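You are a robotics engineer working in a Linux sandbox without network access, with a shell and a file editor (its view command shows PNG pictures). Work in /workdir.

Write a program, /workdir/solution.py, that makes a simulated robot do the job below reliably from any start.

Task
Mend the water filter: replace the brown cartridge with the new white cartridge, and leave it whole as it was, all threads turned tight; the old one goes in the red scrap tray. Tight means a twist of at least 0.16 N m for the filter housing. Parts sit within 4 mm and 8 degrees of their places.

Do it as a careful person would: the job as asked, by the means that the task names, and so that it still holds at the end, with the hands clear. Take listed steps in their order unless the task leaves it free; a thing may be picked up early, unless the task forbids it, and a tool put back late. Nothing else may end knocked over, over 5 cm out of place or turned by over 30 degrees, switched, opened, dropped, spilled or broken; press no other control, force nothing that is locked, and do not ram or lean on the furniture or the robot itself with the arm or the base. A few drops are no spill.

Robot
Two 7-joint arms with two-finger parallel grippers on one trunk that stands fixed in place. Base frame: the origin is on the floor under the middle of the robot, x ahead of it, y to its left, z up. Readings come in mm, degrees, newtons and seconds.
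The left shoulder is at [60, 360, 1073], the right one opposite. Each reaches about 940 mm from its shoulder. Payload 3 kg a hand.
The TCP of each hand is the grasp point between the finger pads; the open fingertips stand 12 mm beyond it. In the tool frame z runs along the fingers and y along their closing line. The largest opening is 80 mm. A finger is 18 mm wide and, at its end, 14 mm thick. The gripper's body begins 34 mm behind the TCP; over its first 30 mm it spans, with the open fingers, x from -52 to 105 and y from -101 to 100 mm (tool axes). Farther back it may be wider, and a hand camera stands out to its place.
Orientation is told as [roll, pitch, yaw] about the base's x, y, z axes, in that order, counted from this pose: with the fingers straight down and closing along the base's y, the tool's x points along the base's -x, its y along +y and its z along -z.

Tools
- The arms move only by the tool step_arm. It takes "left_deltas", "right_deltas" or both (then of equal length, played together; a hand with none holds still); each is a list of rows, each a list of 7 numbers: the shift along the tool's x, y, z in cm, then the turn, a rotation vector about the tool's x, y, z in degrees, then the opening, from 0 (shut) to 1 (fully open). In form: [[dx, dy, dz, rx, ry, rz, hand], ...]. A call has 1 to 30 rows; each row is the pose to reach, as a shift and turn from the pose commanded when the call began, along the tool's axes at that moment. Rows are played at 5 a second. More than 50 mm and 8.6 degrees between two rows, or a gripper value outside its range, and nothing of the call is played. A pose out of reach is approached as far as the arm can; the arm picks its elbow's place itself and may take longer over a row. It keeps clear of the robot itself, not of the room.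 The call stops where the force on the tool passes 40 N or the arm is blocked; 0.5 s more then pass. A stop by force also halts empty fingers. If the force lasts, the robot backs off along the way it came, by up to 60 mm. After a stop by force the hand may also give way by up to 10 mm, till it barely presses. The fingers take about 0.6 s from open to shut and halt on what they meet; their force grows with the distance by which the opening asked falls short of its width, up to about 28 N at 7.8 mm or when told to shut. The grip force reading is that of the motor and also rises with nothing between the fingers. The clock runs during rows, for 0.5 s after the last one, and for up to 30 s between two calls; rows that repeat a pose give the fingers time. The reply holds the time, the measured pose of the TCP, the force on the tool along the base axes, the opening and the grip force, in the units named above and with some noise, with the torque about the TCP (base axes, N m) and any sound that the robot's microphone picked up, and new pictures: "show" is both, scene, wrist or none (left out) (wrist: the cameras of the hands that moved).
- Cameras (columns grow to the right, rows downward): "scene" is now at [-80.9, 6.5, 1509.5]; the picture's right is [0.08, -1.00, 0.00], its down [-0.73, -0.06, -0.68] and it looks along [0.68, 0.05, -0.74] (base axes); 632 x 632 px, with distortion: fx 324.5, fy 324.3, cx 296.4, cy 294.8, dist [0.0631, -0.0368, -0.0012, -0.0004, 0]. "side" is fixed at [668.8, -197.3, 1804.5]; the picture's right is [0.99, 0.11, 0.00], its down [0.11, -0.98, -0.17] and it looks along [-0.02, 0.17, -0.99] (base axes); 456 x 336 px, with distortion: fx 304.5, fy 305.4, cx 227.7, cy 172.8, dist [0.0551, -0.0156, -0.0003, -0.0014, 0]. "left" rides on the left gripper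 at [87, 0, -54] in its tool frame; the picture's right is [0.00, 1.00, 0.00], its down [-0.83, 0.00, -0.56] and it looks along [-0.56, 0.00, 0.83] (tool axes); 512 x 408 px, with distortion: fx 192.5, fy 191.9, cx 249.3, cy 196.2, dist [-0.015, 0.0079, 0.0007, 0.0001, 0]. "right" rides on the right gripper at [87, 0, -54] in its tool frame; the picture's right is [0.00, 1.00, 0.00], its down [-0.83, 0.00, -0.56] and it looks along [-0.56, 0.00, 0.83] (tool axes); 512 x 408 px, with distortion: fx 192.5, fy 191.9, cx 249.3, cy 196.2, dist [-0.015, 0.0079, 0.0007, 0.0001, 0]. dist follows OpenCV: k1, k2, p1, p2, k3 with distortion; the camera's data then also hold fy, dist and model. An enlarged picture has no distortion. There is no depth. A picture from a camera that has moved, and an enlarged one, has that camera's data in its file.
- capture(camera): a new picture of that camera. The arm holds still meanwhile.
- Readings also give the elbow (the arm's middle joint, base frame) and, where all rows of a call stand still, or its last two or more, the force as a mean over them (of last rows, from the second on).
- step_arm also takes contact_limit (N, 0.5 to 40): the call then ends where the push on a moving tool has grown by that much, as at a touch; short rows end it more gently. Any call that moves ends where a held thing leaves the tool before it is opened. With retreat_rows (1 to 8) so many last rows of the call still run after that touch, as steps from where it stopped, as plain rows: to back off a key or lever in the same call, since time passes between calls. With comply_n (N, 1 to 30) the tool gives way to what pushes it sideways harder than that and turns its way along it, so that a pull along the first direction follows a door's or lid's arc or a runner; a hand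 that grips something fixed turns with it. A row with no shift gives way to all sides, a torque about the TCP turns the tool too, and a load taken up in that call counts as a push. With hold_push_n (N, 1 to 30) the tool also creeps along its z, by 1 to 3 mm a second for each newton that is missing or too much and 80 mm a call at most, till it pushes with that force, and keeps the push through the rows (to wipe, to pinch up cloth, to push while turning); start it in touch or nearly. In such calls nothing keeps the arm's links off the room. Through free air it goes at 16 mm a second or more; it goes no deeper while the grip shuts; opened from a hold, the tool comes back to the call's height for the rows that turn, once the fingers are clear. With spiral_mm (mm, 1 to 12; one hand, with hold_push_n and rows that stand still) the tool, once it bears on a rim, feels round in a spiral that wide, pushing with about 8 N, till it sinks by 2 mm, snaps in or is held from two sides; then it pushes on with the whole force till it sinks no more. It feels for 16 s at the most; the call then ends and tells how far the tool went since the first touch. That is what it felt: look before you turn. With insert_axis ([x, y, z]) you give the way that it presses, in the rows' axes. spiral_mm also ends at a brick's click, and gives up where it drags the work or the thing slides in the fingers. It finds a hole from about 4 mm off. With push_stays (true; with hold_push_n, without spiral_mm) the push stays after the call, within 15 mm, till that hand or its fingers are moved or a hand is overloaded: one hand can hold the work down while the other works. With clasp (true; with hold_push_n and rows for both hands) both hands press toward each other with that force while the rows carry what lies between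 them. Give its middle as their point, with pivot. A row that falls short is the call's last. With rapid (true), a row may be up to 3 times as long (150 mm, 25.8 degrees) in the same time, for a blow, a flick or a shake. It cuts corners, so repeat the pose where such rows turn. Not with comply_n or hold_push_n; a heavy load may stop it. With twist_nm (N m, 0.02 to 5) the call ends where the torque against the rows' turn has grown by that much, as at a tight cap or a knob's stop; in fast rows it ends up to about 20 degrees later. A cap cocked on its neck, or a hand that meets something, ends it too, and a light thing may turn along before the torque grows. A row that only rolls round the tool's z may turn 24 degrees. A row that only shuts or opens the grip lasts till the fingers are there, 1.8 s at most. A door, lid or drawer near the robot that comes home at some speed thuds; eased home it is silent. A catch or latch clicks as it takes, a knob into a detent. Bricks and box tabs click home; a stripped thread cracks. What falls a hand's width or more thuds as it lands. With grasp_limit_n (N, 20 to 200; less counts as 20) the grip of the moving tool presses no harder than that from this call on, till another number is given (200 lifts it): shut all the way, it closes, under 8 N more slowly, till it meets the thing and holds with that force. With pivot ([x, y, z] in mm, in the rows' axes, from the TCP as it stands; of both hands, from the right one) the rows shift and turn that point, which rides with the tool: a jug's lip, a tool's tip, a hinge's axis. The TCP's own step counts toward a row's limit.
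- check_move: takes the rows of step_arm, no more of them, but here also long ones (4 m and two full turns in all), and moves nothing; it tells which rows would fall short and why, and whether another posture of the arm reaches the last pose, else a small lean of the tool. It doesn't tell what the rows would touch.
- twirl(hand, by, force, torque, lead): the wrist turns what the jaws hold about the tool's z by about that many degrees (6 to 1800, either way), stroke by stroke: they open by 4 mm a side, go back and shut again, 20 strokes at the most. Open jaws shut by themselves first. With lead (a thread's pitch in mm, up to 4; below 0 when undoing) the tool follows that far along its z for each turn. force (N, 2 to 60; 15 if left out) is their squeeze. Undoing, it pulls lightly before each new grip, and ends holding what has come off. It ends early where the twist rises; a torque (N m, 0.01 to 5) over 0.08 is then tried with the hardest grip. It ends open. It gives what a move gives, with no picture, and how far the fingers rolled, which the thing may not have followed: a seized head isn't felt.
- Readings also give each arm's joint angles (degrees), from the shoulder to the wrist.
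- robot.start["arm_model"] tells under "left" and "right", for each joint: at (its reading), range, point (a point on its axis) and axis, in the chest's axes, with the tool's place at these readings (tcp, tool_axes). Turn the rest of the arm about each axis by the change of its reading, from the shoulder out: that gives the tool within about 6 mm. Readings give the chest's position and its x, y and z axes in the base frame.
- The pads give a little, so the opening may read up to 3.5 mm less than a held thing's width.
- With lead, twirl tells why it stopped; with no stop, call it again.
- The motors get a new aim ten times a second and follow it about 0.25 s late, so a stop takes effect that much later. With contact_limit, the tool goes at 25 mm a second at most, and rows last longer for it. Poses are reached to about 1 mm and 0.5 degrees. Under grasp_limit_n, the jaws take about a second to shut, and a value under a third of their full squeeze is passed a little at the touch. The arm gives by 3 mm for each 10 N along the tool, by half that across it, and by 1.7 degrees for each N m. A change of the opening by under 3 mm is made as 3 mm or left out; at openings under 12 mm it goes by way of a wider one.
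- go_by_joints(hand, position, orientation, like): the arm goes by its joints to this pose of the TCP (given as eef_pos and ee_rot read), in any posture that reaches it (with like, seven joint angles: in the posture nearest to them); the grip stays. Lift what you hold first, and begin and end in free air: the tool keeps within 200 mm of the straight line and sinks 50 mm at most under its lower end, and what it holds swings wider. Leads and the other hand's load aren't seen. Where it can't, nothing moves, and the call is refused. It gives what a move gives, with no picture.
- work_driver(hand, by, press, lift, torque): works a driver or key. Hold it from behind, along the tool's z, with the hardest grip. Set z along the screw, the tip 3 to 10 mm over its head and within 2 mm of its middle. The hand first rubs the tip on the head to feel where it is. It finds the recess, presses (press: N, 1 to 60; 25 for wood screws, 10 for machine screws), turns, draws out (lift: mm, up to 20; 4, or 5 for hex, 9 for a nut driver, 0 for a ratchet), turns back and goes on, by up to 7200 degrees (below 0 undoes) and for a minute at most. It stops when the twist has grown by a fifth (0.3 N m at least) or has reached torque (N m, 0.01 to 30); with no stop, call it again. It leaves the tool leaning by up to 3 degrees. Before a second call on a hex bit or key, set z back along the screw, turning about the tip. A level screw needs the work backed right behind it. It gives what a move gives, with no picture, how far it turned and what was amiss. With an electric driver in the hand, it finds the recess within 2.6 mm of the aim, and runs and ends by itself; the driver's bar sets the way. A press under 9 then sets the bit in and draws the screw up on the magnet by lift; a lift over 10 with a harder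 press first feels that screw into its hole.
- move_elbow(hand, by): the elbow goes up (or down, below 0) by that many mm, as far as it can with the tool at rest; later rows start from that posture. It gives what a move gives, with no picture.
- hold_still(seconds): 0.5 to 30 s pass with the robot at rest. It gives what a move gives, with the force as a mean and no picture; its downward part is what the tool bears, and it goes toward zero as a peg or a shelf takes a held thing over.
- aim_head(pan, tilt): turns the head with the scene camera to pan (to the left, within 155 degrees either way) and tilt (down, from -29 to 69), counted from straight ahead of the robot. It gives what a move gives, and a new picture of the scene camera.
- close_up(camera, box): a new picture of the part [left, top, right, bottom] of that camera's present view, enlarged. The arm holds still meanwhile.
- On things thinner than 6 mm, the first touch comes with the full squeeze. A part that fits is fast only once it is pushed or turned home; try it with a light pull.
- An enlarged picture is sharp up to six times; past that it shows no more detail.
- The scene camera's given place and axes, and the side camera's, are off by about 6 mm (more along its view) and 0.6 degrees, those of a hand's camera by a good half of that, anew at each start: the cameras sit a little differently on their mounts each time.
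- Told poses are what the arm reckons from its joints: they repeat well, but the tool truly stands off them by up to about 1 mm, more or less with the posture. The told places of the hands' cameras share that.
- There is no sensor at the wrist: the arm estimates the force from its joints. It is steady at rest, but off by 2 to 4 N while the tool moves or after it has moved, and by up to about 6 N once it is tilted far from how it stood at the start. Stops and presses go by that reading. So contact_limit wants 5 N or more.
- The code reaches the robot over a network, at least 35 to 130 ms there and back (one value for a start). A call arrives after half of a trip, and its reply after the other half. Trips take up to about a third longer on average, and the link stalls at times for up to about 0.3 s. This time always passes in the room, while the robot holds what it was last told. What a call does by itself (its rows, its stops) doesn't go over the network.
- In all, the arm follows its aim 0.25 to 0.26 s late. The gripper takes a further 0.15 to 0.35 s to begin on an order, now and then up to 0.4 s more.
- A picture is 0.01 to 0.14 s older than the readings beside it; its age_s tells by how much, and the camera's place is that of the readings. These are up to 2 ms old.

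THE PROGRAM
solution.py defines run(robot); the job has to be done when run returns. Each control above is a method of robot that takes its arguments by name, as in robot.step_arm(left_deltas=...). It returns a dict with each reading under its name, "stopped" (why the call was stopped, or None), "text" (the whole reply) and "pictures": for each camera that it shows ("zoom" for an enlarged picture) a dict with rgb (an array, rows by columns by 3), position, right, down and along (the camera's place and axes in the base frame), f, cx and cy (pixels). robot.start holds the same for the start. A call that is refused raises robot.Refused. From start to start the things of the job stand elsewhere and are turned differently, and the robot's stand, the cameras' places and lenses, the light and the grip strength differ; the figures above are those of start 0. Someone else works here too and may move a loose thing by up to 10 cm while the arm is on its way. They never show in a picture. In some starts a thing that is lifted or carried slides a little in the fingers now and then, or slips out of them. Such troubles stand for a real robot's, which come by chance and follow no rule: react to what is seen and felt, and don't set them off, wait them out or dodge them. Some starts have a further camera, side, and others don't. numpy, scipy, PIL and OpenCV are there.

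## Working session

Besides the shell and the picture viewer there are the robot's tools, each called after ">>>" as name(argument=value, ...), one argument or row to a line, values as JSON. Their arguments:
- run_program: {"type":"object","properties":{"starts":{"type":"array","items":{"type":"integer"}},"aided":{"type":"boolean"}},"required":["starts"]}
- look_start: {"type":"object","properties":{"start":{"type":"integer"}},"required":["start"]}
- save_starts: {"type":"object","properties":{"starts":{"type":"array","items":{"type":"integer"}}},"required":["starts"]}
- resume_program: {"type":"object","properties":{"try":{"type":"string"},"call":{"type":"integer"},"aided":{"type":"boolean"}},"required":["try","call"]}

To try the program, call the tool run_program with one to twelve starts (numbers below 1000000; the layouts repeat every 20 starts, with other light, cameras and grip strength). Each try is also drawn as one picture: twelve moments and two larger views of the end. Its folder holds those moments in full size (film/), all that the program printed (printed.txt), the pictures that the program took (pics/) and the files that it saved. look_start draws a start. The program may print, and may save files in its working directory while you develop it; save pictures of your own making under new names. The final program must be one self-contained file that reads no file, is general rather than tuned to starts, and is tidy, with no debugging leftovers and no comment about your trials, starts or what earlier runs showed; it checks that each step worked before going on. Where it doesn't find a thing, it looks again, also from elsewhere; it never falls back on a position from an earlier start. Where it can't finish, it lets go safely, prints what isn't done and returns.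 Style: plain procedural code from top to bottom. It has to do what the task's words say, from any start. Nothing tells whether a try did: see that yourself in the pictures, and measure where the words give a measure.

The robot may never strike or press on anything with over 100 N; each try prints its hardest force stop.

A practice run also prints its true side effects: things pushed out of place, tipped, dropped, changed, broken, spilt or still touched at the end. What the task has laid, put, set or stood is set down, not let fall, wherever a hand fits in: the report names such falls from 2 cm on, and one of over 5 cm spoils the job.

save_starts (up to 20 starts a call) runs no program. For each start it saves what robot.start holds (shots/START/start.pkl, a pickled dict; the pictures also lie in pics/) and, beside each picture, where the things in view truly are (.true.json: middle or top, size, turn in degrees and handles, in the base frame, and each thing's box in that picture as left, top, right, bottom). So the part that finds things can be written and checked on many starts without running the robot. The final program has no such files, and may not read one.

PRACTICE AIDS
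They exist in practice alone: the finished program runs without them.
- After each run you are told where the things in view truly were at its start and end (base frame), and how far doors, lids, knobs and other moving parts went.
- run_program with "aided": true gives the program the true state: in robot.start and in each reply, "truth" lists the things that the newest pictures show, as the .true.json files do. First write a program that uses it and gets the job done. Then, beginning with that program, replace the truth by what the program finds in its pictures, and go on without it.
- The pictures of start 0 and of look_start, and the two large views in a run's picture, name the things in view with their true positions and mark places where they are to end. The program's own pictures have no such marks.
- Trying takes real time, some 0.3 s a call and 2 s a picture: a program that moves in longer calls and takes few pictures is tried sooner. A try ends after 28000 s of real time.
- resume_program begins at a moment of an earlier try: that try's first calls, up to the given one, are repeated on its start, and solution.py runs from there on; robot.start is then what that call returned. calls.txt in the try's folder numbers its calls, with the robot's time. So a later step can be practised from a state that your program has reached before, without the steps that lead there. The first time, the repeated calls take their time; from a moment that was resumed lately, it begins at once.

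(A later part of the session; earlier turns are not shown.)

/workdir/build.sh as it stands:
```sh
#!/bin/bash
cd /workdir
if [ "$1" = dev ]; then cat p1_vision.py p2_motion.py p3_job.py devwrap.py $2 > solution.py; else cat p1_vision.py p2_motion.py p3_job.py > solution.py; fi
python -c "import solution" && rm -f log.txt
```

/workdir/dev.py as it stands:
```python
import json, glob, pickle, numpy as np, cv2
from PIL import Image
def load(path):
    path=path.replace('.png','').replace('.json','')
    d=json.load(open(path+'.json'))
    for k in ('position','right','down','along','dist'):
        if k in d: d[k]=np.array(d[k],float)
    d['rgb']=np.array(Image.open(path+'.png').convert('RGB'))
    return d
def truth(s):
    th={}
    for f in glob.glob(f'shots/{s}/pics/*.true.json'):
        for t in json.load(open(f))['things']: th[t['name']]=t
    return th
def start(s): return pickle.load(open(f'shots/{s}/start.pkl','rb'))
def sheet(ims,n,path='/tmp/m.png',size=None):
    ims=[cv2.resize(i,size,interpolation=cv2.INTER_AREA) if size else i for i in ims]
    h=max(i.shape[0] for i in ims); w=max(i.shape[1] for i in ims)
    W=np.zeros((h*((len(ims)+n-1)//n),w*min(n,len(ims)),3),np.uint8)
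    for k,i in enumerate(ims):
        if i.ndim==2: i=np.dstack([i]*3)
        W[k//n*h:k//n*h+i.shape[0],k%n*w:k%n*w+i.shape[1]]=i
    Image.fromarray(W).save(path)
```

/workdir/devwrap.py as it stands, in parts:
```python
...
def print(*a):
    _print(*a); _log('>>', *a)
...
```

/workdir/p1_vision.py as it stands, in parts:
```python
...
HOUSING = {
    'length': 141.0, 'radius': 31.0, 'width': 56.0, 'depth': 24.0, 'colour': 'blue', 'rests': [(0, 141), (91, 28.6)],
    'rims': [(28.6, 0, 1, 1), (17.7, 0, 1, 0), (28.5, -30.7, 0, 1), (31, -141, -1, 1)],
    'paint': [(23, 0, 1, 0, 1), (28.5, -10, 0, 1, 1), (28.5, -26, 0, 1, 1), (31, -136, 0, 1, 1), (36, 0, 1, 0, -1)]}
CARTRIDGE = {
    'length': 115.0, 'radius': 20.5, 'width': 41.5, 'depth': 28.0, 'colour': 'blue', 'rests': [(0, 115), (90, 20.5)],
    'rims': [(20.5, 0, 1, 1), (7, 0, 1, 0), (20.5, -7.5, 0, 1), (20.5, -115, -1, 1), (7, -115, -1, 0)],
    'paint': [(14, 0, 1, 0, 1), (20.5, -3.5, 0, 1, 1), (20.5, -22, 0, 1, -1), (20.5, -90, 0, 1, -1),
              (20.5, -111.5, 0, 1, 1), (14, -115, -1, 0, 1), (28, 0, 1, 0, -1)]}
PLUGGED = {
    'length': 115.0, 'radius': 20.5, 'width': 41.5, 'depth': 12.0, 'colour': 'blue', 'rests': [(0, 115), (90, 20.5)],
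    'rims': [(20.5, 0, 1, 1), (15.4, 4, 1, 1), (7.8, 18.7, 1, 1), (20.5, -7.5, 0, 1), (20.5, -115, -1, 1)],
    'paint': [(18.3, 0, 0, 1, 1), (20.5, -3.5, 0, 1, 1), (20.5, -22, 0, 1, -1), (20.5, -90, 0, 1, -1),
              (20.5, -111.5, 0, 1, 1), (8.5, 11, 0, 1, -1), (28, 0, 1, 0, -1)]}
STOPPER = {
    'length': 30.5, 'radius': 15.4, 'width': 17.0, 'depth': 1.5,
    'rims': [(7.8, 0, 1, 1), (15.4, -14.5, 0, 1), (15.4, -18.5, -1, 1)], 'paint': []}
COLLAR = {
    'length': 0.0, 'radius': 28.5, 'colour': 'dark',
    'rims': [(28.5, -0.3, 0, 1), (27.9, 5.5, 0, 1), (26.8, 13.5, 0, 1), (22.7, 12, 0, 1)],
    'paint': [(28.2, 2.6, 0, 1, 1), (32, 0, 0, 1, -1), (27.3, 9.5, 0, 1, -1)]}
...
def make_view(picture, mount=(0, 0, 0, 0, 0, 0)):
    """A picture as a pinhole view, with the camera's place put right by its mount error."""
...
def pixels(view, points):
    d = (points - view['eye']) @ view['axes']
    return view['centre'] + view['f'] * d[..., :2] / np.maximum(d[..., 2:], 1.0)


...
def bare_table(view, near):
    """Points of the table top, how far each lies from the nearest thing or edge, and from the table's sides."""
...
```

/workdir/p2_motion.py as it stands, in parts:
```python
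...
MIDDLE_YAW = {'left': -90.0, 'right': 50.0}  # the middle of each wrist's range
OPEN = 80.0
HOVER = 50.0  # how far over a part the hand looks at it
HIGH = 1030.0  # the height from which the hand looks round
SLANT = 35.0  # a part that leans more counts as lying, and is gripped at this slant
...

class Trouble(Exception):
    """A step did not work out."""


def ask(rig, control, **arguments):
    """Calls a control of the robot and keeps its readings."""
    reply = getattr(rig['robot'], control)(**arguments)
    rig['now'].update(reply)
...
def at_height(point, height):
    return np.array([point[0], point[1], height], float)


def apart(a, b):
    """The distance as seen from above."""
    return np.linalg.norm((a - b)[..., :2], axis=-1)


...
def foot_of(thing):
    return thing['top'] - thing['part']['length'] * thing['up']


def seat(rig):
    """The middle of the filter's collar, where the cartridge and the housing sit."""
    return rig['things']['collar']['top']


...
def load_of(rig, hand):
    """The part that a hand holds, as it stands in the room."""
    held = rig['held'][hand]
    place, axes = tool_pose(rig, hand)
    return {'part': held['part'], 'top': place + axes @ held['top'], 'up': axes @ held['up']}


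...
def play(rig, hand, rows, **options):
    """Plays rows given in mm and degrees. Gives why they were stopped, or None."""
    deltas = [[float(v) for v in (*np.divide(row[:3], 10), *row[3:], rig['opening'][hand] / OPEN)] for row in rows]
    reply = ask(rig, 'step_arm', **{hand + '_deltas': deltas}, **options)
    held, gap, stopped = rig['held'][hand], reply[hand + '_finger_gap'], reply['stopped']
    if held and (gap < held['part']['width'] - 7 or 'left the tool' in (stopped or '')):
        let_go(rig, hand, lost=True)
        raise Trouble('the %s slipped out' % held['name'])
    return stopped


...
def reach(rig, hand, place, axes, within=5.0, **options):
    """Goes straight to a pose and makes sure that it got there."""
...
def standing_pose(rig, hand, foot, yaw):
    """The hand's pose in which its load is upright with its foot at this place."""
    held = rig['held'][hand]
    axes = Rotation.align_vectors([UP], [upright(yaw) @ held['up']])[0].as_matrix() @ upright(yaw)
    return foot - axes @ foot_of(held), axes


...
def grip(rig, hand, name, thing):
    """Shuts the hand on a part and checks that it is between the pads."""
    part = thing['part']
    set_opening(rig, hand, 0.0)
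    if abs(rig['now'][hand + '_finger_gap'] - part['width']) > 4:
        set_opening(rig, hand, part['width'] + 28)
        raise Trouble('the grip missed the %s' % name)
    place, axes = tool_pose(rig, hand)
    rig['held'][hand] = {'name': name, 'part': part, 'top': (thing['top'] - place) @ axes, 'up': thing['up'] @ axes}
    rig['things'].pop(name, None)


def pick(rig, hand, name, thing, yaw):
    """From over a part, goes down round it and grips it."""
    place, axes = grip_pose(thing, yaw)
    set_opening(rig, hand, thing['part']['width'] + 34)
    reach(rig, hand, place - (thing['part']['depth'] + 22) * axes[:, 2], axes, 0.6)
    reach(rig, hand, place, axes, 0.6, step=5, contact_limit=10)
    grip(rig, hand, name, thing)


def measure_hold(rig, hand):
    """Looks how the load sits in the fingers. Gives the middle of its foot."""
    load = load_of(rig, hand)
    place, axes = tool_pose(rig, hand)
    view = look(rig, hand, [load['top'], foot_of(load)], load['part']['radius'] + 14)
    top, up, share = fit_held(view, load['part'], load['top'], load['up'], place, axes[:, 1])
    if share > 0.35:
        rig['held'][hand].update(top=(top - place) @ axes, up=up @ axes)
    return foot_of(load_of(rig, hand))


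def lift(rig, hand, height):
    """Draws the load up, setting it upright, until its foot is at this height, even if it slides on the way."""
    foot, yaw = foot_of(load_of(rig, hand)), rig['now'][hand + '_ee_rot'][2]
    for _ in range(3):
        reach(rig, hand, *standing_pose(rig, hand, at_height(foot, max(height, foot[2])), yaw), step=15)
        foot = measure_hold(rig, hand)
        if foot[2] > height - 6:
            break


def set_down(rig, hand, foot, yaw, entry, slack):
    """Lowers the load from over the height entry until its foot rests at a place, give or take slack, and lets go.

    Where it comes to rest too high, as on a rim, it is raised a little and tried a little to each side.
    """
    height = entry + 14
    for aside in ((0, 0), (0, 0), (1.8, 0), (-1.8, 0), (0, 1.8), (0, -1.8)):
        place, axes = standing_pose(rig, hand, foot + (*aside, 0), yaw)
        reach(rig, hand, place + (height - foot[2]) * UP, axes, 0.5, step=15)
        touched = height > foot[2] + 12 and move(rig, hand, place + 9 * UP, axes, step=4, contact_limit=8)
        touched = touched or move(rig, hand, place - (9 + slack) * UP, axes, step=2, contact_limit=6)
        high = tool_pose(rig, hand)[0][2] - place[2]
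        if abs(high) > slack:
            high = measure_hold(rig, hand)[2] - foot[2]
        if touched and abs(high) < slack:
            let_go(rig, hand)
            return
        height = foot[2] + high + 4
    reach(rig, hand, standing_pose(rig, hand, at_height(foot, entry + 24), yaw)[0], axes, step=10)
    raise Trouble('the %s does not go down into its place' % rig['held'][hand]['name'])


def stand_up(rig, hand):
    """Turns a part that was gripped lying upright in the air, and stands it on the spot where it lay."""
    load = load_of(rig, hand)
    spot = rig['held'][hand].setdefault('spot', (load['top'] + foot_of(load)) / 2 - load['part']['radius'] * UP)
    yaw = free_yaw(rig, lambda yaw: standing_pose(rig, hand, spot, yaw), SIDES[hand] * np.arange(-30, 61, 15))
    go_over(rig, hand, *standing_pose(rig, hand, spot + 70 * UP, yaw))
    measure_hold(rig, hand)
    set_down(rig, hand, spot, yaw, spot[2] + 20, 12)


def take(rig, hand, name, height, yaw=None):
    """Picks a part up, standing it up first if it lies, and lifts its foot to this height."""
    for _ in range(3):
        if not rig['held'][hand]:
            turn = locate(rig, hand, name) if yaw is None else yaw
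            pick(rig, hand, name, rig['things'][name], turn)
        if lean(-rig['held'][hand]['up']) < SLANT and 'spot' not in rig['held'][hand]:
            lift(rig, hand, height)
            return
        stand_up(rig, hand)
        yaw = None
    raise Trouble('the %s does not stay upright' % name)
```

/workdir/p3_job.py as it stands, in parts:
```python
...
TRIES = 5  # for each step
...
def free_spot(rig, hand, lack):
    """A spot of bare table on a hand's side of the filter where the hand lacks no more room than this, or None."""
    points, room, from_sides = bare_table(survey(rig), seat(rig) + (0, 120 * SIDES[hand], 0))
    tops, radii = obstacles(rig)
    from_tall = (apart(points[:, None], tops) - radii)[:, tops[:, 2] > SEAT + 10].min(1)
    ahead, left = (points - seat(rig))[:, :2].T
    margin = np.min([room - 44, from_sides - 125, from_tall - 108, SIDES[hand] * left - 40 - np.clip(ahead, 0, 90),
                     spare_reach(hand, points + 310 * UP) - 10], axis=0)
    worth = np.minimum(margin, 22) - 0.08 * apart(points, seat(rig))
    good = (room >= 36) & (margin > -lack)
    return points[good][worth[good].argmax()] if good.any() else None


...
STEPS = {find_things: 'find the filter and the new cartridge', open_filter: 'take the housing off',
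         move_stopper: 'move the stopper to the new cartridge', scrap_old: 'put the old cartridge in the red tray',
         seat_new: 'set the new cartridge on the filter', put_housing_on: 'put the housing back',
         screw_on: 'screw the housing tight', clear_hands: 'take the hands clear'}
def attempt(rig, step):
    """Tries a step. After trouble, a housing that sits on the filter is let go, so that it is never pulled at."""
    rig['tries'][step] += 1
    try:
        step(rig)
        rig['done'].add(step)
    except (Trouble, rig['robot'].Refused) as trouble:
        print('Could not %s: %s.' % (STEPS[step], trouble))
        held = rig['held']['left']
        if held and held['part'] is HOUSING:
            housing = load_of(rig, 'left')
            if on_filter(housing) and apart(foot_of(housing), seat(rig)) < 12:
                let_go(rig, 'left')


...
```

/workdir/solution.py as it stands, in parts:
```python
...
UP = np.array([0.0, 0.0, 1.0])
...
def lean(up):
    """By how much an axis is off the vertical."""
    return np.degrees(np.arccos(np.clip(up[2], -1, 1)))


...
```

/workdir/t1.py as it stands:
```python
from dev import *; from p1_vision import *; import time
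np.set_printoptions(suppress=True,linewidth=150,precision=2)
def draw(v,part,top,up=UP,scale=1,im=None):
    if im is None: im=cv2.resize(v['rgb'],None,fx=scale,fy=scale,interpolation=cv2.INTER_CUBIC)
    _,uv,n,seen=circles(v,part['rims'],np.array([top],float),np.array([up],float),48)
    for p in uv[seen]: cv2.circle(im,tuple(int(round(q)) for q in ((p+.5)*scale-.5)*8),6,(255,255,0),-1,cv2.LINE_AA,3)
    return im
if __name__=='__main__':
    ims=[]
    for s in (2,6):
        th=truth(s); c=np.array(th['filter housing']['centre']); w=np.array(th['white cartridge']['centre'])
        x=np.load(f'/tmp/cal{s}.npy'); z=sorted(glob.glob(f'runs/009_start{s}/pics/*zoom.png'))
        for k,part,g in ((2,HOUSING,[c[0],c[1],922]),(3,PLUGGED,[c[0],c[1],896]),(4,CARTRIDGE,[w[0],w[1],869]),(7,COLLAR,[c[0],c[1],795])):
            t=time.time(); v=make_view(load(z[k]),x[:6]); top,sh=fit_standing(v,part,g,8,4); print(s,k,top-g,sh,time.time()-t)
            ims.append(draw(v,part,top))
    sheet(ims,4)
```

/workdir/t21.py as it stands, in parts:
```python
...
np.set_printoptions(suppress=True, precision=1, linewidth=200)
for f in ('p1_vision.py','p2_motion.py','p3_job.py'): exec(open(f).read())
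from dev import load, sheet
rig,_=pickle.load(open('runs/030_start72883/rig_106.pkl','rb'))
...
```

```bash
cd /workdir && python - <<'EOF'
import re
p=open('p2_motion.py').read()
p=p.replace('''class Trouble(Exception):
    """A step did not work out."""
''','''class Trouble(Exception):
    """A step did not work out."""


class Slip(Trouble):
    """A part did not stay in the fingers."""
''')
p=p.replace("raise Trouble('the %s slipped out' % held['name'])","raise Slip('the %s slipped out' % held['name'])")
p=p.replace('''    """Shuts the hand on a part and checks that it is between the pads."""''','''    """Shuts the hand on a part, checks that it is between the pads and notes the spot where it stood or lay."""''')
p=p.replace('''    rig['held'][hand] = {'name': name, 'part': part, 'top': (thing['top'] - place) @ axes, 'up': thing['up'] @ axes}
''','''    lay = lean(thing['up']) > SLANT
    spot = (thing['top'] + foot_of(thing)) / 2 - part['radius'] * UP if lay else foot_of(thing)
    rig['held'][hand] = {'name': name, 'part': part, 'top': (thing['top'] - place) @ axes, 'up': thing['up'] @ axes,
                         'lay': lay, 'spot': spot}
''')
p=p.replace("""    reach(rig, hand, place - (thing['part']['depth'] + 22) * axes[:, 2], axes, 0.6)
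""","""    reach(rig, hand, place - (thing['part']['depth'] + 22) * axes[:, 2], axes, 0.6, contact_limit=15)
""")
old=p[p.index('def lift(rig'):p.index('def set_down(')]
p=p.replace(old,'')
new='''def lift(rig, hand, height):
    """Draws the load up, setting it upright, until its foot is at this height, even if it slides on the way.

    A load that is seen to have slid half way out of the fingers is put back on its spot, to be gripped anew.
    """
    held, foot, yaw = rig['held'][hand], foot_of(load_of(rig, hand)), rig['now'][hand + '_ee_rot'][2]
    for _ in range(3):
        reach(rig, hand, *standing_pose(rig, hand, at_height(foot, max(height, foot[2])), yaw), step=15)
        foot = measure_hold(rig, hand)
        if held['top'][2] > (FINGERTIP - held['part']['depth']) / 2 and apart(foot, held['spot']) < 15:
            set_down(rig, hand, held['spot'], yaw, foot[2] - 14, 8)
            raise Slip('the %s slid down in the fingers' % held['name'])
        if foot[2] > height - 6:
            break


'''
p=p.replace('def stand_up(rig',new+'def stand_up(rig')
p=p.replace('''    load = load_of(rig, hand)
    spot = rig['held'][hand].setdefault('spot', (load['top'] + foot_of(load)) / 2 - load['part']['radius'] * UP)
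''','''    spot = rig['held'][hand]['spot']
''')
p=p.replace("""        if lean(-rig['held'][hand]['up']) < SLANT and 'spot' not in rig['held'][hand]:""","""        if lean(-rig['held'][hand]['up']) < SLANT and not rig['held'][hand]['lay']:""")
p=p.replace("OPEN = 80.0\n","OPEN = 80.0\nFINGERTIP = 12.0  # beyond the TCP\n")
open('p2_motion.py','w').write(p)
j=open('p3_job.py').read()
j=j.replace('''    rig['tries'][step] += 1
    try:''','''    try:''')
j=j.replace('''        print('Could not %s: %s.' % (STEPS[step], trouble))
''','''        print('Could not %s: %s.' % (STEPS[step], trouble))
        rig['failures'][step] += 0.4 if isinstance(trouble, Slip) else 1
''')
open('p3_job.py','w').write(j)
EOF
cat t21.py; grep -n "tries\|TRIES" p3_job.py devwrap.py
```

```text
import sys, pickle, numpy as np, glob
np.set_printoptions(suppress=True, precision=1, linewidth=200)
for f in ('p1_vision.py','p2_motion.py','p3_job.py'): exec(open(f).read())
from dev import load, sheet
rig,_=pickle.load(open('runs/030_start72883/rig_106.pkl','rb'))
rig['things'].pop('old cartridge')
v=make_view(load('runs/029_start72883/pics/315_zoom'),rig['mount']['scene'])
survey=lambda rig: v
pts,room,fs=bare_table(v,seat(rig)+(0,-120,0))
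rig['held']['right']={'part':CARTRIDGE}; print(len(pts), seat(rig), free_spot(rig,'right',8), free_spot(rig,'right',35)); _b=bare_table; bare_table=lambda v,n:(pts[:0],room[:0],fs[:0]); print(free_spot(rig,'right',8))
im=v['rgb'].copy()
for q,r in zip(pixels(v,pts),room):
    if r>26: cv2.circle(im,tuple(int(a) for a in q),0,(0,255,0) if r>=36 else (255,255,0),-1)
sheet([cv2.resize(im,None,fx=1.4,fy=1.4)],1)
p3_job.py:11:TRIES = 5  # for each step
p3_job.py:296:    for _ in range(len(STEPS) * TRIES):
p3_job.py:301:        if rig['tries'][undone[0]] == TRIES:
p3_job.py:311:           'done': set(), 'tries': dict.fromkeys(STEPS, 0),
devwrap.py:78:    _pickle.dump(({k: v for k, v in rig.items() if k not in ('robot', 'now', 'done', 'tries')}, STEPS[step]), open('rig_%03d.pkl' % _N[0], 'wb'))
devwrap.py:85:    rig.update(robot=robot, tries=dict.fromkeys(STEPS, 0), now=dict(robot.start), done=set(list(STEPS)[:list(STEPS.values()).index(what)]))
```

```bash
cd /workdir && python - <<'EOF'
j=open('p3_job.py').read()
j=j.replace("        rig['failures'][step] += 0.4 if isinstance(trouble, Slip) else 1\n","        rig['failures'][step] += 0 if isinstance(trouble, Slip) else 1\n")
j=j.replace("TRIES = 5  # for each step","TRIES = 5  # for each step; those that end in a slip count only toward the total")
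j=j.replace("rig['tries'][undone[0]] == TRIES","rig['failures'][undone[0]] == TRIES")
j=j.replace("'tries': dict.fromkeys(STEPS, 0)","'failures': dict.fromkeys(STEPS, 0)")
open('p3_job.py','w').write(j)
d=open('devwrap.py').read()
d=d.replace("'done', 'tries')","'done', 'failures')").replace("tries=dict.fromkeys","failures=dict.fromkeys")
open('devwrap.py','w').write(d)
EOF
cat dev.py; grep -H "  spot " runs/0{20,22,31,30,16}_*/log.txt | cut -c1-100 | head -50; python - <<'EOF'
import json
print(json.load(open('/workdir/shots/0/pics/000_scene.true.json')) if __import__('os').path.exists('/workdir/shots/0/pics/000_scene.true.json') else __import__('os').listdir('/workdir/shots/0'))
EOF
```

```text
import json, glob, pickle, numpy as np, cv2
from PIL import Image
def load(path):
    path=path.replace('.png','').replace('.json','')
    d=json.load(open(path+'.json'))
    for k in ('position','right','down','along','dist'):
        if k in d: d[k]=np.array(d[k],float)
    d['rgb']=np.array(Image.open(path+'.png').convert('RGB'))
    return d
def truth(s):
    th={}
    for f in glob.glob(f'shots/{s}/pics/*.true.json'):
        for t in json.load(open(f))['things']: th[t['name']]=t
    return th
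def start(s): return pickle.load(open(f'shots/{s}/start.pkl','rb'))
def sheet(ims,n,path='/tmp/m.png',size=None):
    ims=[cv2.resize(i,size,interpolation=cv2.INTER_AREA) if size else i for i in ims]
    h=max(i.shape[0] for i in ims); w=max(i.shape[1] for i in ims)
    W=np.zeros((h*((len(ims)+n-1)//n),w*min(n,len(ims)),3),np.uint8)
    for k,i in enumerate(ims):
        if i.ndim==2: i=np.dstack([i]*3)
        W[k//n*h:k//n*h+i.shape[0],k%n*w:k%n*w+i.shape[1]]=i
    Image.fromarray(W).save(path)
runs/020_start40/log.txt:[69]   spot [582. 412. 750.]
runs/020_start41/log.txt:[72]   spot [618. 108. 750.]
runs/020_start42/log.txt:[72]   spot [574.  28. 750.]
runs/020_start43/log.txt:[68]   spot [622. 152. 750.]
runs/020_start44/log.txt:[65]   spot [746. 168. 750.]
runs/020_start45/log.txt:[72]   spot [574. 196. 750.]
runs/020_start46/log.txt:[73]   spot [494. 204. 750.]
runs/020_start47/log.txt:[67]   spot [542. 496. 750.]
runs/020_start48/log.txt:[69]   spot [530. 168. 750.]
runs/020_start49/log.txt:[71]   spot [810. 236. 750.]
runs/020_start50/log.txt:[69]   spot [674. 160. 750.]
runs/020_start51/log.txt:[67]   spot [714. 356. 750.]
runs/031_start10/log.txt:[74]   spot [682. 164. 750.]
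runs/031_start2/log.txt:[71]   spot [578.  32. 750.]
runs/031_start54641/log.txt:[68]   spot None
runs/031_start54641/log.txt:[70]   spot [622. 108. 750.]
runs/031_start7/log.txt:[93]   spot [550. 496. 750.]
runs/031_start72883/log.txt:[68]   spot [622. 152. 750.]
runs/031_start9/log.txt:[71]   spot [810. 244. 750.]
runs/030_start54641/log.txt:[70]   spot None
runs/030_start54641/log.txt:[88]   spot [622. 104. 750.]
runs/030_start72883/log.txt:[71]   spot [622. 148. 750.]
runs/016_start1/log.txt:[68]   spot [618. 104. 750.]
runs/016_start3/log.txt:[75]   spot [622. 152. 750.]
runs/016_start34/log.txt:[73]   spot [634. 184. 750.]
runs/016_start37/log.txt:[76]   spot [634. 160. 750.]
runs/016_start6/log.txt:[69]   spot [498. 204. 750.]
runs/016_start9/log.txt:[70]   spot [810. 240. 750.]
{'time_s': 0.0, 'things': [{'name': 'water filter base', 'centre': [635.0, -18.0, 815.0], 'size': [209.0, 127.0, 130.0], 'yaw': -76.0, 'tilt': 0, 'foot_top_z': [750.0, 880.0], 'box': [286, 258, 357, 306]}, {'name': 'white cartridge', 'centre': [686.0, 276.0, 811.0], 'size': [41.0, 41.0, 115.0], 'yaw': -65.0, 'tilt': 0, 'foot_top_z': [754.0, 869.0], 'box': [220, 241, 239, 276]}, {'name': 'cartridge stopper', 'centre': [616.0, 23.0, 899.0], 'size': [32.0, 32.0, 31.0], 'yaw': -76.0, 'tilt': 0, 'foot_top_z': [884.0, 915.0]}, {'name': 'filter housing', 'centre': [616.0, 23.0, 852.0], 'size': [62.0, 62.0, 141.0], 'yaw': -76.0, 'tilt': 0, 'foot_top_z': [781.0, 922.0], 'box': [296, 244, 319, 294]}, {'name': 'brown cartridge', 'centre': [616.0, 23.0, 838.0], 'size': [41.0, 41.0, 115.0], 'yaw': -76.0, 'tilt': 0, 'foot_top_z': [781.0, 896.0], 'box': [301, 254, 315, 289]}, {'name': 'filter scrap', 'top': [674.0, -308.0, 754.0], 'size': [154.0, 104.0], 'yaw': -71.0}, {'name': 'teal tray', 'centre': [686.0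, 276.0, 756.0], 'size': [160.0, 200.0, 12.0], 'yaw': -65.0, 'tilt': 0, 'foot_top_z': [750.0, 762.0], 'box': [204, 248, 263, 298]}, {'name': 'red scrap tray', 'centre': [674.0, -308.0, 767.0], 'size': [160.0, 110.0, 35.0], 'yaw': -71.0, 'tilt': 0, 'foot_top_z': [750.0, 785.0], 'box': [382, 265, 445, 302]}]}
```

```bash
cd /workdir && ls runs/031_start72883 | head -30; grep -n "spot" runs/031_start72883/log.txt; ls runs/031_start72883/pics | sed -n 1,40p | tr '\n' ' '; cat t7.py | head -30
```

```text
calls.txt
film
film.png
log.txt
pics
printed.txt
rig_000.pkl
rig_011.pkl
rig_079.pkl
rig_103.pkl
rig_138.pkl
rig_161.pkl
rig_183.pkl
rig_269.pkl
solution.py
33:[68]   spot [622. 152. 750.]
000_left.json 000_left.png 000_right.json 000_right.png 000_scene.json 000_scene.png 000_side.json 000_side.png 001_scene.json 001_scene.png 002_zoom.json 002_zoom.png 006_zoom.json 006_zoom.png 008_zoom.json 008_zoom.png 010_zoom.json 010_zoom.png 013_zoom.json 013_zoom.png 015_zoom.json 015_zoom.png 022_zoom.json 022_zoom.png 025_zoom.json 025_zoom.png 081_zoom.json 081_zoom.png 082_zoom.json 082_zoom.png 083_zoom.json 083_zoom.png 086_zoom.json 086_zoom.png 096_zoom.json 096_zoom.png 099_zoom.json 099_zoom.png 109_zoom.json 109_zoom.png from t1 import *
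import sys,re
def mounts(run):
    f=sorted(glob.glob(run+'/rig_*.pkl'))[-1]; return pickle.load(open(f,'rb'))[0]
def toolpose(rig,hand,pic):
    L=rig['lens'][hand]; v=make_view(pic); axes=v['axes']@L['axes'].T; return v['eye']-axes@L['eye'],axes
PARTS=dict(HOUSING=HOUSING,CARTRIDGE=CARTRIDGE,PLUGGED=PLUGGED,STOPPER=STOPPER,COLLAR=COLLAR)
def picmap(run):
    calls=[int(l.split()[0]) for l in open(run+'/calls.txt') if l.split()[-1] in ('close_up','capture','aim_head')]
    files=[f for f in sorted(glob.glob(run+'/pics/*.png'),key=lambda f:int(f.split('/')[-1].split('_')[0])) if '/000_' not in f]
    return dict(zip(calls,files))
def holds(run):
    pm=picmap(run)
    rig=mounts(run)
    for l in open(run+'/log.txt'):
        m=re.match(r'\[(\d+)\]\s+hold (\w+)',l)
        if m:
            n=int(m[1]); part=PARTS[m[2]]; hand='right' if m[2]=='CARTRIDGE' else 'left'
            pic=load(pm[n]); place,axes=toolpose(rig,hand,pic)
            yield n,m[2],part,make_view(pic,rig['mount'][hand]),place,axes
if __name__=='__main__':
    ims=[]
    for n,name,part,v,place,axes in holds(sys.argv[1]):
        top,up,sh=fit_held(v,part,place+part['depth']*UP,UP,place,axes[:,1])
        print(n,name,(top-place)@axes,np.degrees(up@axes)[:2],'%.2f'%sh)
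        if n in map(int,sys.argv[2:]): ims.append(draw(v,part,top,up,scale=1.3))
    sheet(ims,3)
```

```bash
cd /workdir && cat > t23.py <<'EOF'
import sys, pickle, numpy as np, glob, re
np.set_printoptions(suppress=True, precision=0, linewidth=200)
for f in ('p1_vision.py','p2_motion.py','p3_job.py'): exec(open(f).read())
from dev import load, sheet
def picmap(run):
    calls=[int(l.split()[0]) for l in open(run+'/calls.txt') if l.split()[-1] in ('close_up','capture','aim_head')]
    files=[f for f in sorted(glob.glob(run+'/pics/*.png'),key=lambda f:int(f.split('/')[-1].split('_')[0])) if '/000_' not in f]
    return dict(zip(calls,files))
ims=[]
runs=sorted(glob.glob('runs/020_*'))+['runs/016_start34','runs/016_start37']+[r for r in glob.glob('runs/019_start1[2-5]')]+glob.glob('runs/023_start1[67]')
for run in runs:
    m=[re.match(r'\[(\d+)\]\s+spot \[',l) for l in open(run+'/log.txt')]; m=[x for x in m if x]
    if not m: continue
    n=int(m[0][1]); pk=sorted(glob.glob(run+'/rig_*.pkl'))
    pk=[p for p in pk if int(p[-7:-4])>n]
    rig,_=pickle.load(open(pk[0],'rb'))
    for t in rig['things'].values():
        t['part']=[p for p in (HOUSING,CARTRIDGE,PLUGGED,STOPPER,COLLAR) if all(p.get(k)==t['part'].get(k) for k in ('length','depth'))][0]
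    rig['things'].pop('housing',None)
    v=make_view(load(picmap(run)[n]),rig['mount']['scene']); survey=lambda rig: v
    pts,room,fs=bare_table(v,seat(rig)+(0,120,0))[:3]
    s=free_spot(rig,'left',8); 
    if s is None: s=free_spot(rig,'left',35)
    print(run,'seat',seat(rig)[:2],'spot',s[:2],'front',pts[:,0].min()-14,'back',pts[:,0].max()+14,'from front %.0f'%(s[0]-pts[:,0].min()+14),'room %.0f'%room[apart(pts,s).argmin()])
    im=v['rgb'].copy(); cv2.circle(im,tuple(int(a) for a in pixels(v,s)),6,(255,0,255),-1); ims.append(cv2.resize(im,None,fx=0.6,fy=0.6))
sheet(ims,4)
EOF
python t23.py
```

```text
runs/020_start40 seat [617.  24.] spot [582. 412.] front 524.0 back 1000.0 from front 58 room 60
runs/020_start41 seat [732.  15.] spot [618. 108.] front 568.0 back 1000.0 from front 50 room 45
runs/020_start42 seat [713. -49.] spot [574.  28.] front 520.0 back 1000.0 from front 54 room 48
runs/020_start43 seat [729.  52.] spot [622. 152.] front 572.0 back 1000.0 from front 50 room 46
runs/020_start44 seat [526.  -7.] spot [746. 168.] front 428.0 back 1000.0 from front 318 room 67
runs/020_start45 seat [674.  86.] spot [574. 196.] front 520.0 back 1000.0 from front 54 room 52
runs/020_start46 seat [558.  56.] spot [494. 204.] front 428.0 back 1000.0 from front 66 room 67
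runs/020_start47 seat [612. 143.] spot [542. 496.] front 476.0 back 1000.0 from front 66 room 66
runs/020_start48 seat [623.  45.] spot [530. 168.] front 472.0 back 1000.0 from front 58 room 59
runs/020_start49 seat [633.  64.] spot [810. 236.] front 528.0 back 1000.0 from front 282 room 54
runs/020_start50 seat [429. -16.] spot [674. 160.] front 320.0 back 1000.0 from front 354 room 69
runs/020_start51 seat [713.  10.] spot [714. 356.] front 576.0 back 1000.0 from front 138 room 54
runs/016_start34 seat [714.  54.] spot [634. 184.] front 572.0 back 1000.0 from front 62 room 58
runs/016_start37 seat [728.  47.] spot [634. 160.] front 572.0 back 1000.0 from front 62 room 54
runs/019_start14 seat [713.  53.] spot [634. 180.] front 572.0 back 1000.0 from front 62 room 60
runs/019_start13 seat [633.  93.] spot [590. 456.] front 524.0 back 1000.0 from front 66 room 62
runs/019_start15 seat [537.  84.] spot [794. 264.] front 424.0 back 1000.0 from front 370 room 69
runs/019_start12 seat [563.  57.] spot [490. 196.] front 420.0 back 1000.0 from front 70 room 62
runs/023_start16 seat [625.  58.] spot [782. 212.] front 464.0 back 1000.0 from front 318 room 66
runs/023_start17 seat [730.  48.] spot [626. 164.] front 572.0 back 1000.0 from front 54 room 56
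```

View /tmp/m.png

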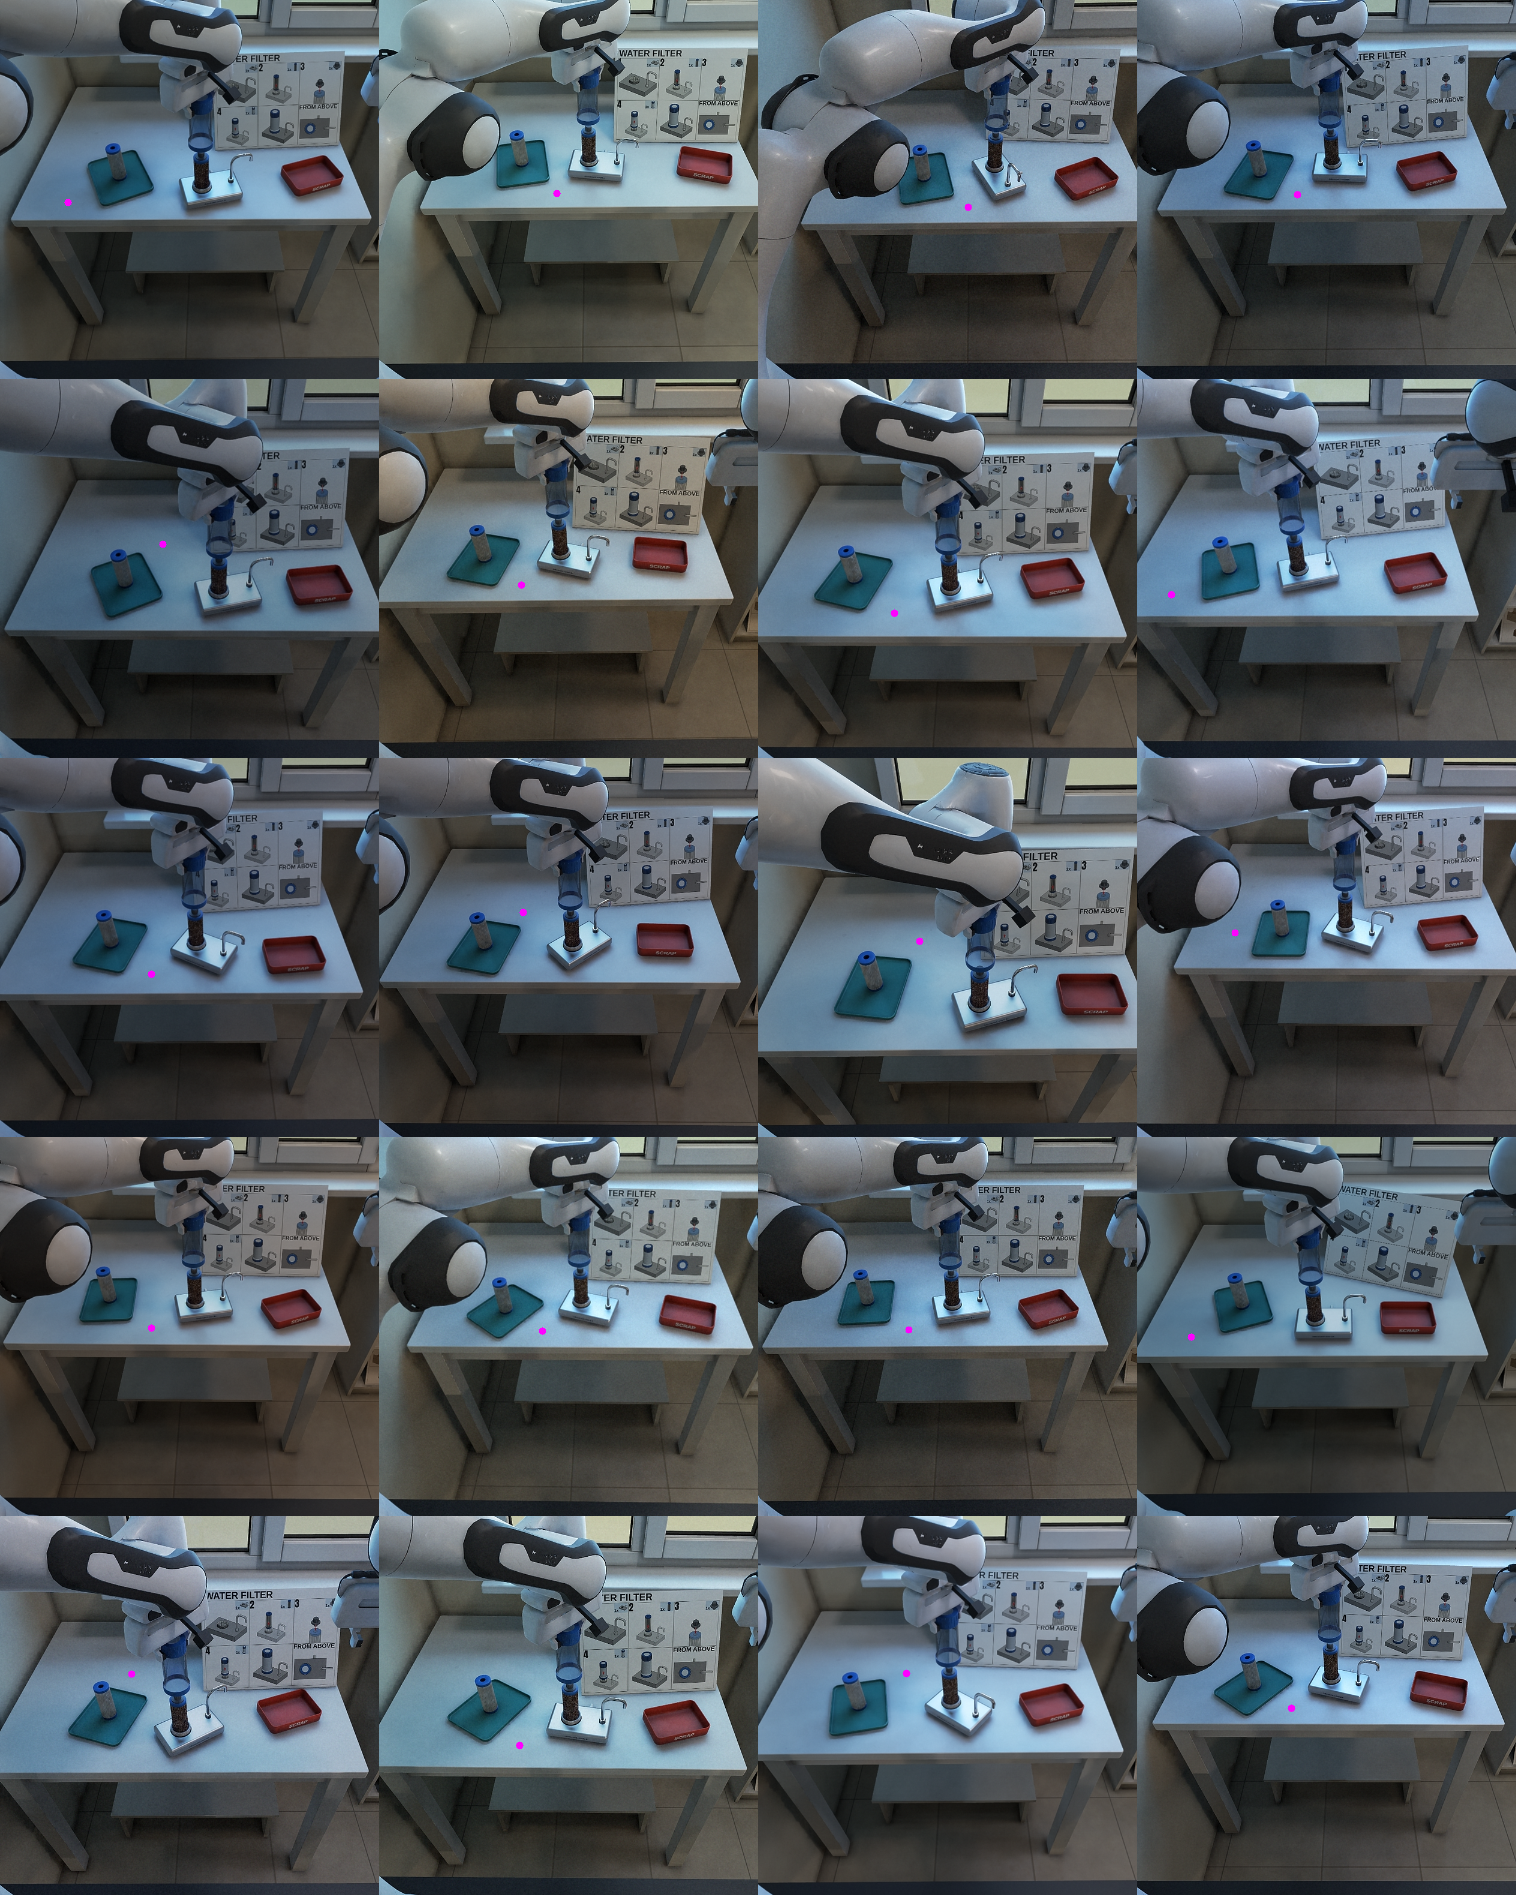

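```bash
cd /workdir && python - <<'EOF'
j=open('p3_job.py').read()
j=j.replace("""    worth = np.minimum(margin, 22) - 0.08 * apart(points, seat(rig))
""","""    from_front = ahead - ahead.min(initial=0)
    worth = np.minimum(margin, 22) + 0.25 * np.minimum(from_front, 140) - 0.08 * apart(points, seat(rig))
""")
open('p3_job.py','w').write(j)
EOF
sed -i "s/'room %.0f'%room\[apart(pts,s).argmin()\])/'room %.0f'%room[apart(pts,s).argmin()],'sides %.0f'%fs[apart(pts,s).argmin()],'spare %.0f'%spare_reach('left',s+310*UP))/" t23.py; python t23.py
```

```text
runs/020_start40 seat [617.  24.] spot [806. 184.] front 524.0 back 1000.0 from front 282 room 46 sides 126 spare 14
runs/020_start41 seat [732.  15.] spot [618. 108.] front 568.0 back 1000.0 from front 50 room 45 sides 386 spare 168
runs/020_start42 seat [713. -49.] spot [574.  28.] front 520.0 back 1000.0 from front 54 room 48 sides 454 spare 168
runs/020_start43 seat [729.  52.] spot [746. 416.] front 572.0 back 1000.0 from front 174 room 45 sides 126 spare 92
runs/020_start44 seat [526.  -7.] spot [746. 168.] front 428.0 back 1000.0 from front 318 room 67 sides 150 spare 68
runs/020_start45 seat [674.  86.] spot [766. 460.] front 520.0 back 1000.0 from front 246 room 58 sides 138 spare 67
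runs/020_start46 seat [558.  56.] spot [762. 208.] front 428.0 back 1000.0 from front 334 room 67 sides 378 spare 62
runs/020_start47 seat [612. 143.] spot [818. 292.] front 476.0 back 1000.0 from front 342 room 53 sides 350 spare 19
runs/020_start48 seat [623.  45.] spot [798. 188.] front 472.0 back 1000.0 from front 326 room 57 sides 194 spare 23
runs/020_start49 seat [633.  64.] spot [810. 236.] front 528.0 back 1000.0 from front 282 room 54 sides 134 spare 20
runs/020_start50 seat [429. -16.] spot [674. 160.] front 320.0 back 1000.0 from front 354 room 69 sides 150 spare 135
runs/020_start51 seat [713.  10.] spot [738. 356.] front 576.0 back 1000.0 from front 162 room 53 sides 138 spare 102
runs/016_start34 seat [714.  54.] spot [794. 188.] front 572.0 back 1000.0 from front 222 room 55 sides 414 spare 26
runs/016_start37 seat [728.  47.] spot [634. 160.] front 572.0 back 1000.0 from front 62 room 54 sides 230 spare 172
runs/019_start14 seat [713.  53.] spot [790. 180.] front 572.0 back 1000.0 from front 218 room 54 sides 406 spare 28
runs/019_start13 seat [633.  93.] spot [678. 472.] front 524.0 back 1000.0 from front 154 room 46 sides 126 spare 152
runs/019_start15 seat [537.  84.] spot [794. 264.] front 424.0 back 1000.0 from front 370 room 69 sides 150 spare 40
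runs/019_start12 seat [563.  57.] spot [786. 212.] front 420.0 back 1000.0 from front 366 room 69 sides 390 spare 39
runs/023_start16 seat [625.  58.] spot [782. 212.] front 464.0 back 1000.0 from front 318 room 66 sides 178 spare 43
runs/023_start17 seat [730.  48.] spot [626. 164.] front 572.0 back 1000.0 from front 54 room 56 sides 386 spare 181
```

```bash
cd /workdir && sed -i 's/0.25 \* np.minimum(from_front, 140)/0.15 * np.minimum(from_front, 140)/' p3_job.py && python t23.py
```

```text
runs/020_start40 seat [617.  24.] spot [806. 184.] front 524.0 back 1000.0 from front 282 room 46 sides 126 spare 14
runs/020_start41 seat [732.  15.] spot [618. 108.] front 568.0 back 1000.0 from front 50 room 45 sides 386 spare 168
runs/020_start42 seat [713. -49.] spot [574.  28.] front 520.0 back 1000.0 from front 54 room 48 sides 454 spare 168
runs/020_start43 seat [729.  52.] spot [622. 152.] front 572.0 back 1000.0 from front 50 room 46 sides 390 spare 181
runs/020_start44 seat [526.  -7.] spot [746. 168.] front 428.0 back 1000.0 from front 318 room 67 sides 150 spare 68
runs/020_start45 seat [674.  86.] spot [766. 460.] front 520.0 back 1000.0 from front 246 room 58 sides 138 spare 67
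runs/020_start46 seat [558.  56.] spot [762. 208.] front 428.0 back 1000.0 from front 334 room 67 sides 378 spare 62
runs/020_start47 seat [612. 143.] spot [818. 292.] front 476.0 back 1000.0 from front 342 room 53 sides 350 spare 19
runs/020_start48 seat [623.  45.] spot [798. 188.] front 472.0 back 1000.0 from front 326 room 57 sides 194 spare 23
runs/020_start49 seat [633.  64.] spot [810. 236.] front 528.0 back 1000.0 from front 282 room 54 sides 134 spare 20
runs/020_start50 seat [429. -16.] spot [674. 160.] front 320.0 back 1000.0 from front 354 room 69 sides 150 spare 135
runs/020_start51 seat [713.  10.] spot [738. 356.] front 576.0 back 1000.0 from front 162 room 53 sides 138 spare 102
runs/016_start34 seat [714.  54.] spot [794. 188.] front 572.0 back 1000.0 from front 222 room 55 sides 414 spare 26
runs/016_start37 seat [728.  47.] spot [634. 160.] front 572.0 back 1000.0 from front 62 room 54 sides 230 spare 172
runs/019_start14 seat [713.  53.] spot [790. 180.] front 572.0 back 1000.0 from front 218 room 54 sides 406 spare 28
runs/019_start13 seat [633.  93.] spot [594. 456.] front 524.0 back 1000.0 from front 70 room 61 sides 142 spare 238
runs/019_start15 seat [537.  84.] spot [794. 264.] front 424.0 back 1000.0 from front 370 room 69 sides 150 spare 40
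runs/019_start12 seat [563.  57.] spot [786. 212.] front 420.0 back 1000.0 from front 366 room 69 sides 390 spare 39
runs/023_start16 seat [625.  58.] spot [782. 212.] front 464.0 back 1000.0 from front 318 room 66 sides 178 spare 43
runs/023_start17 seat [730.  48.] spot [626. 164.] front 572.0 back 1000.0 from front 54 room 56 sides 386 spare 181
```

```bash
cd /workdir && ./build.sh dev && awk 'length>120' p1_vision.py p2_motion.py p3_job.py
```

```text
(no output)
```

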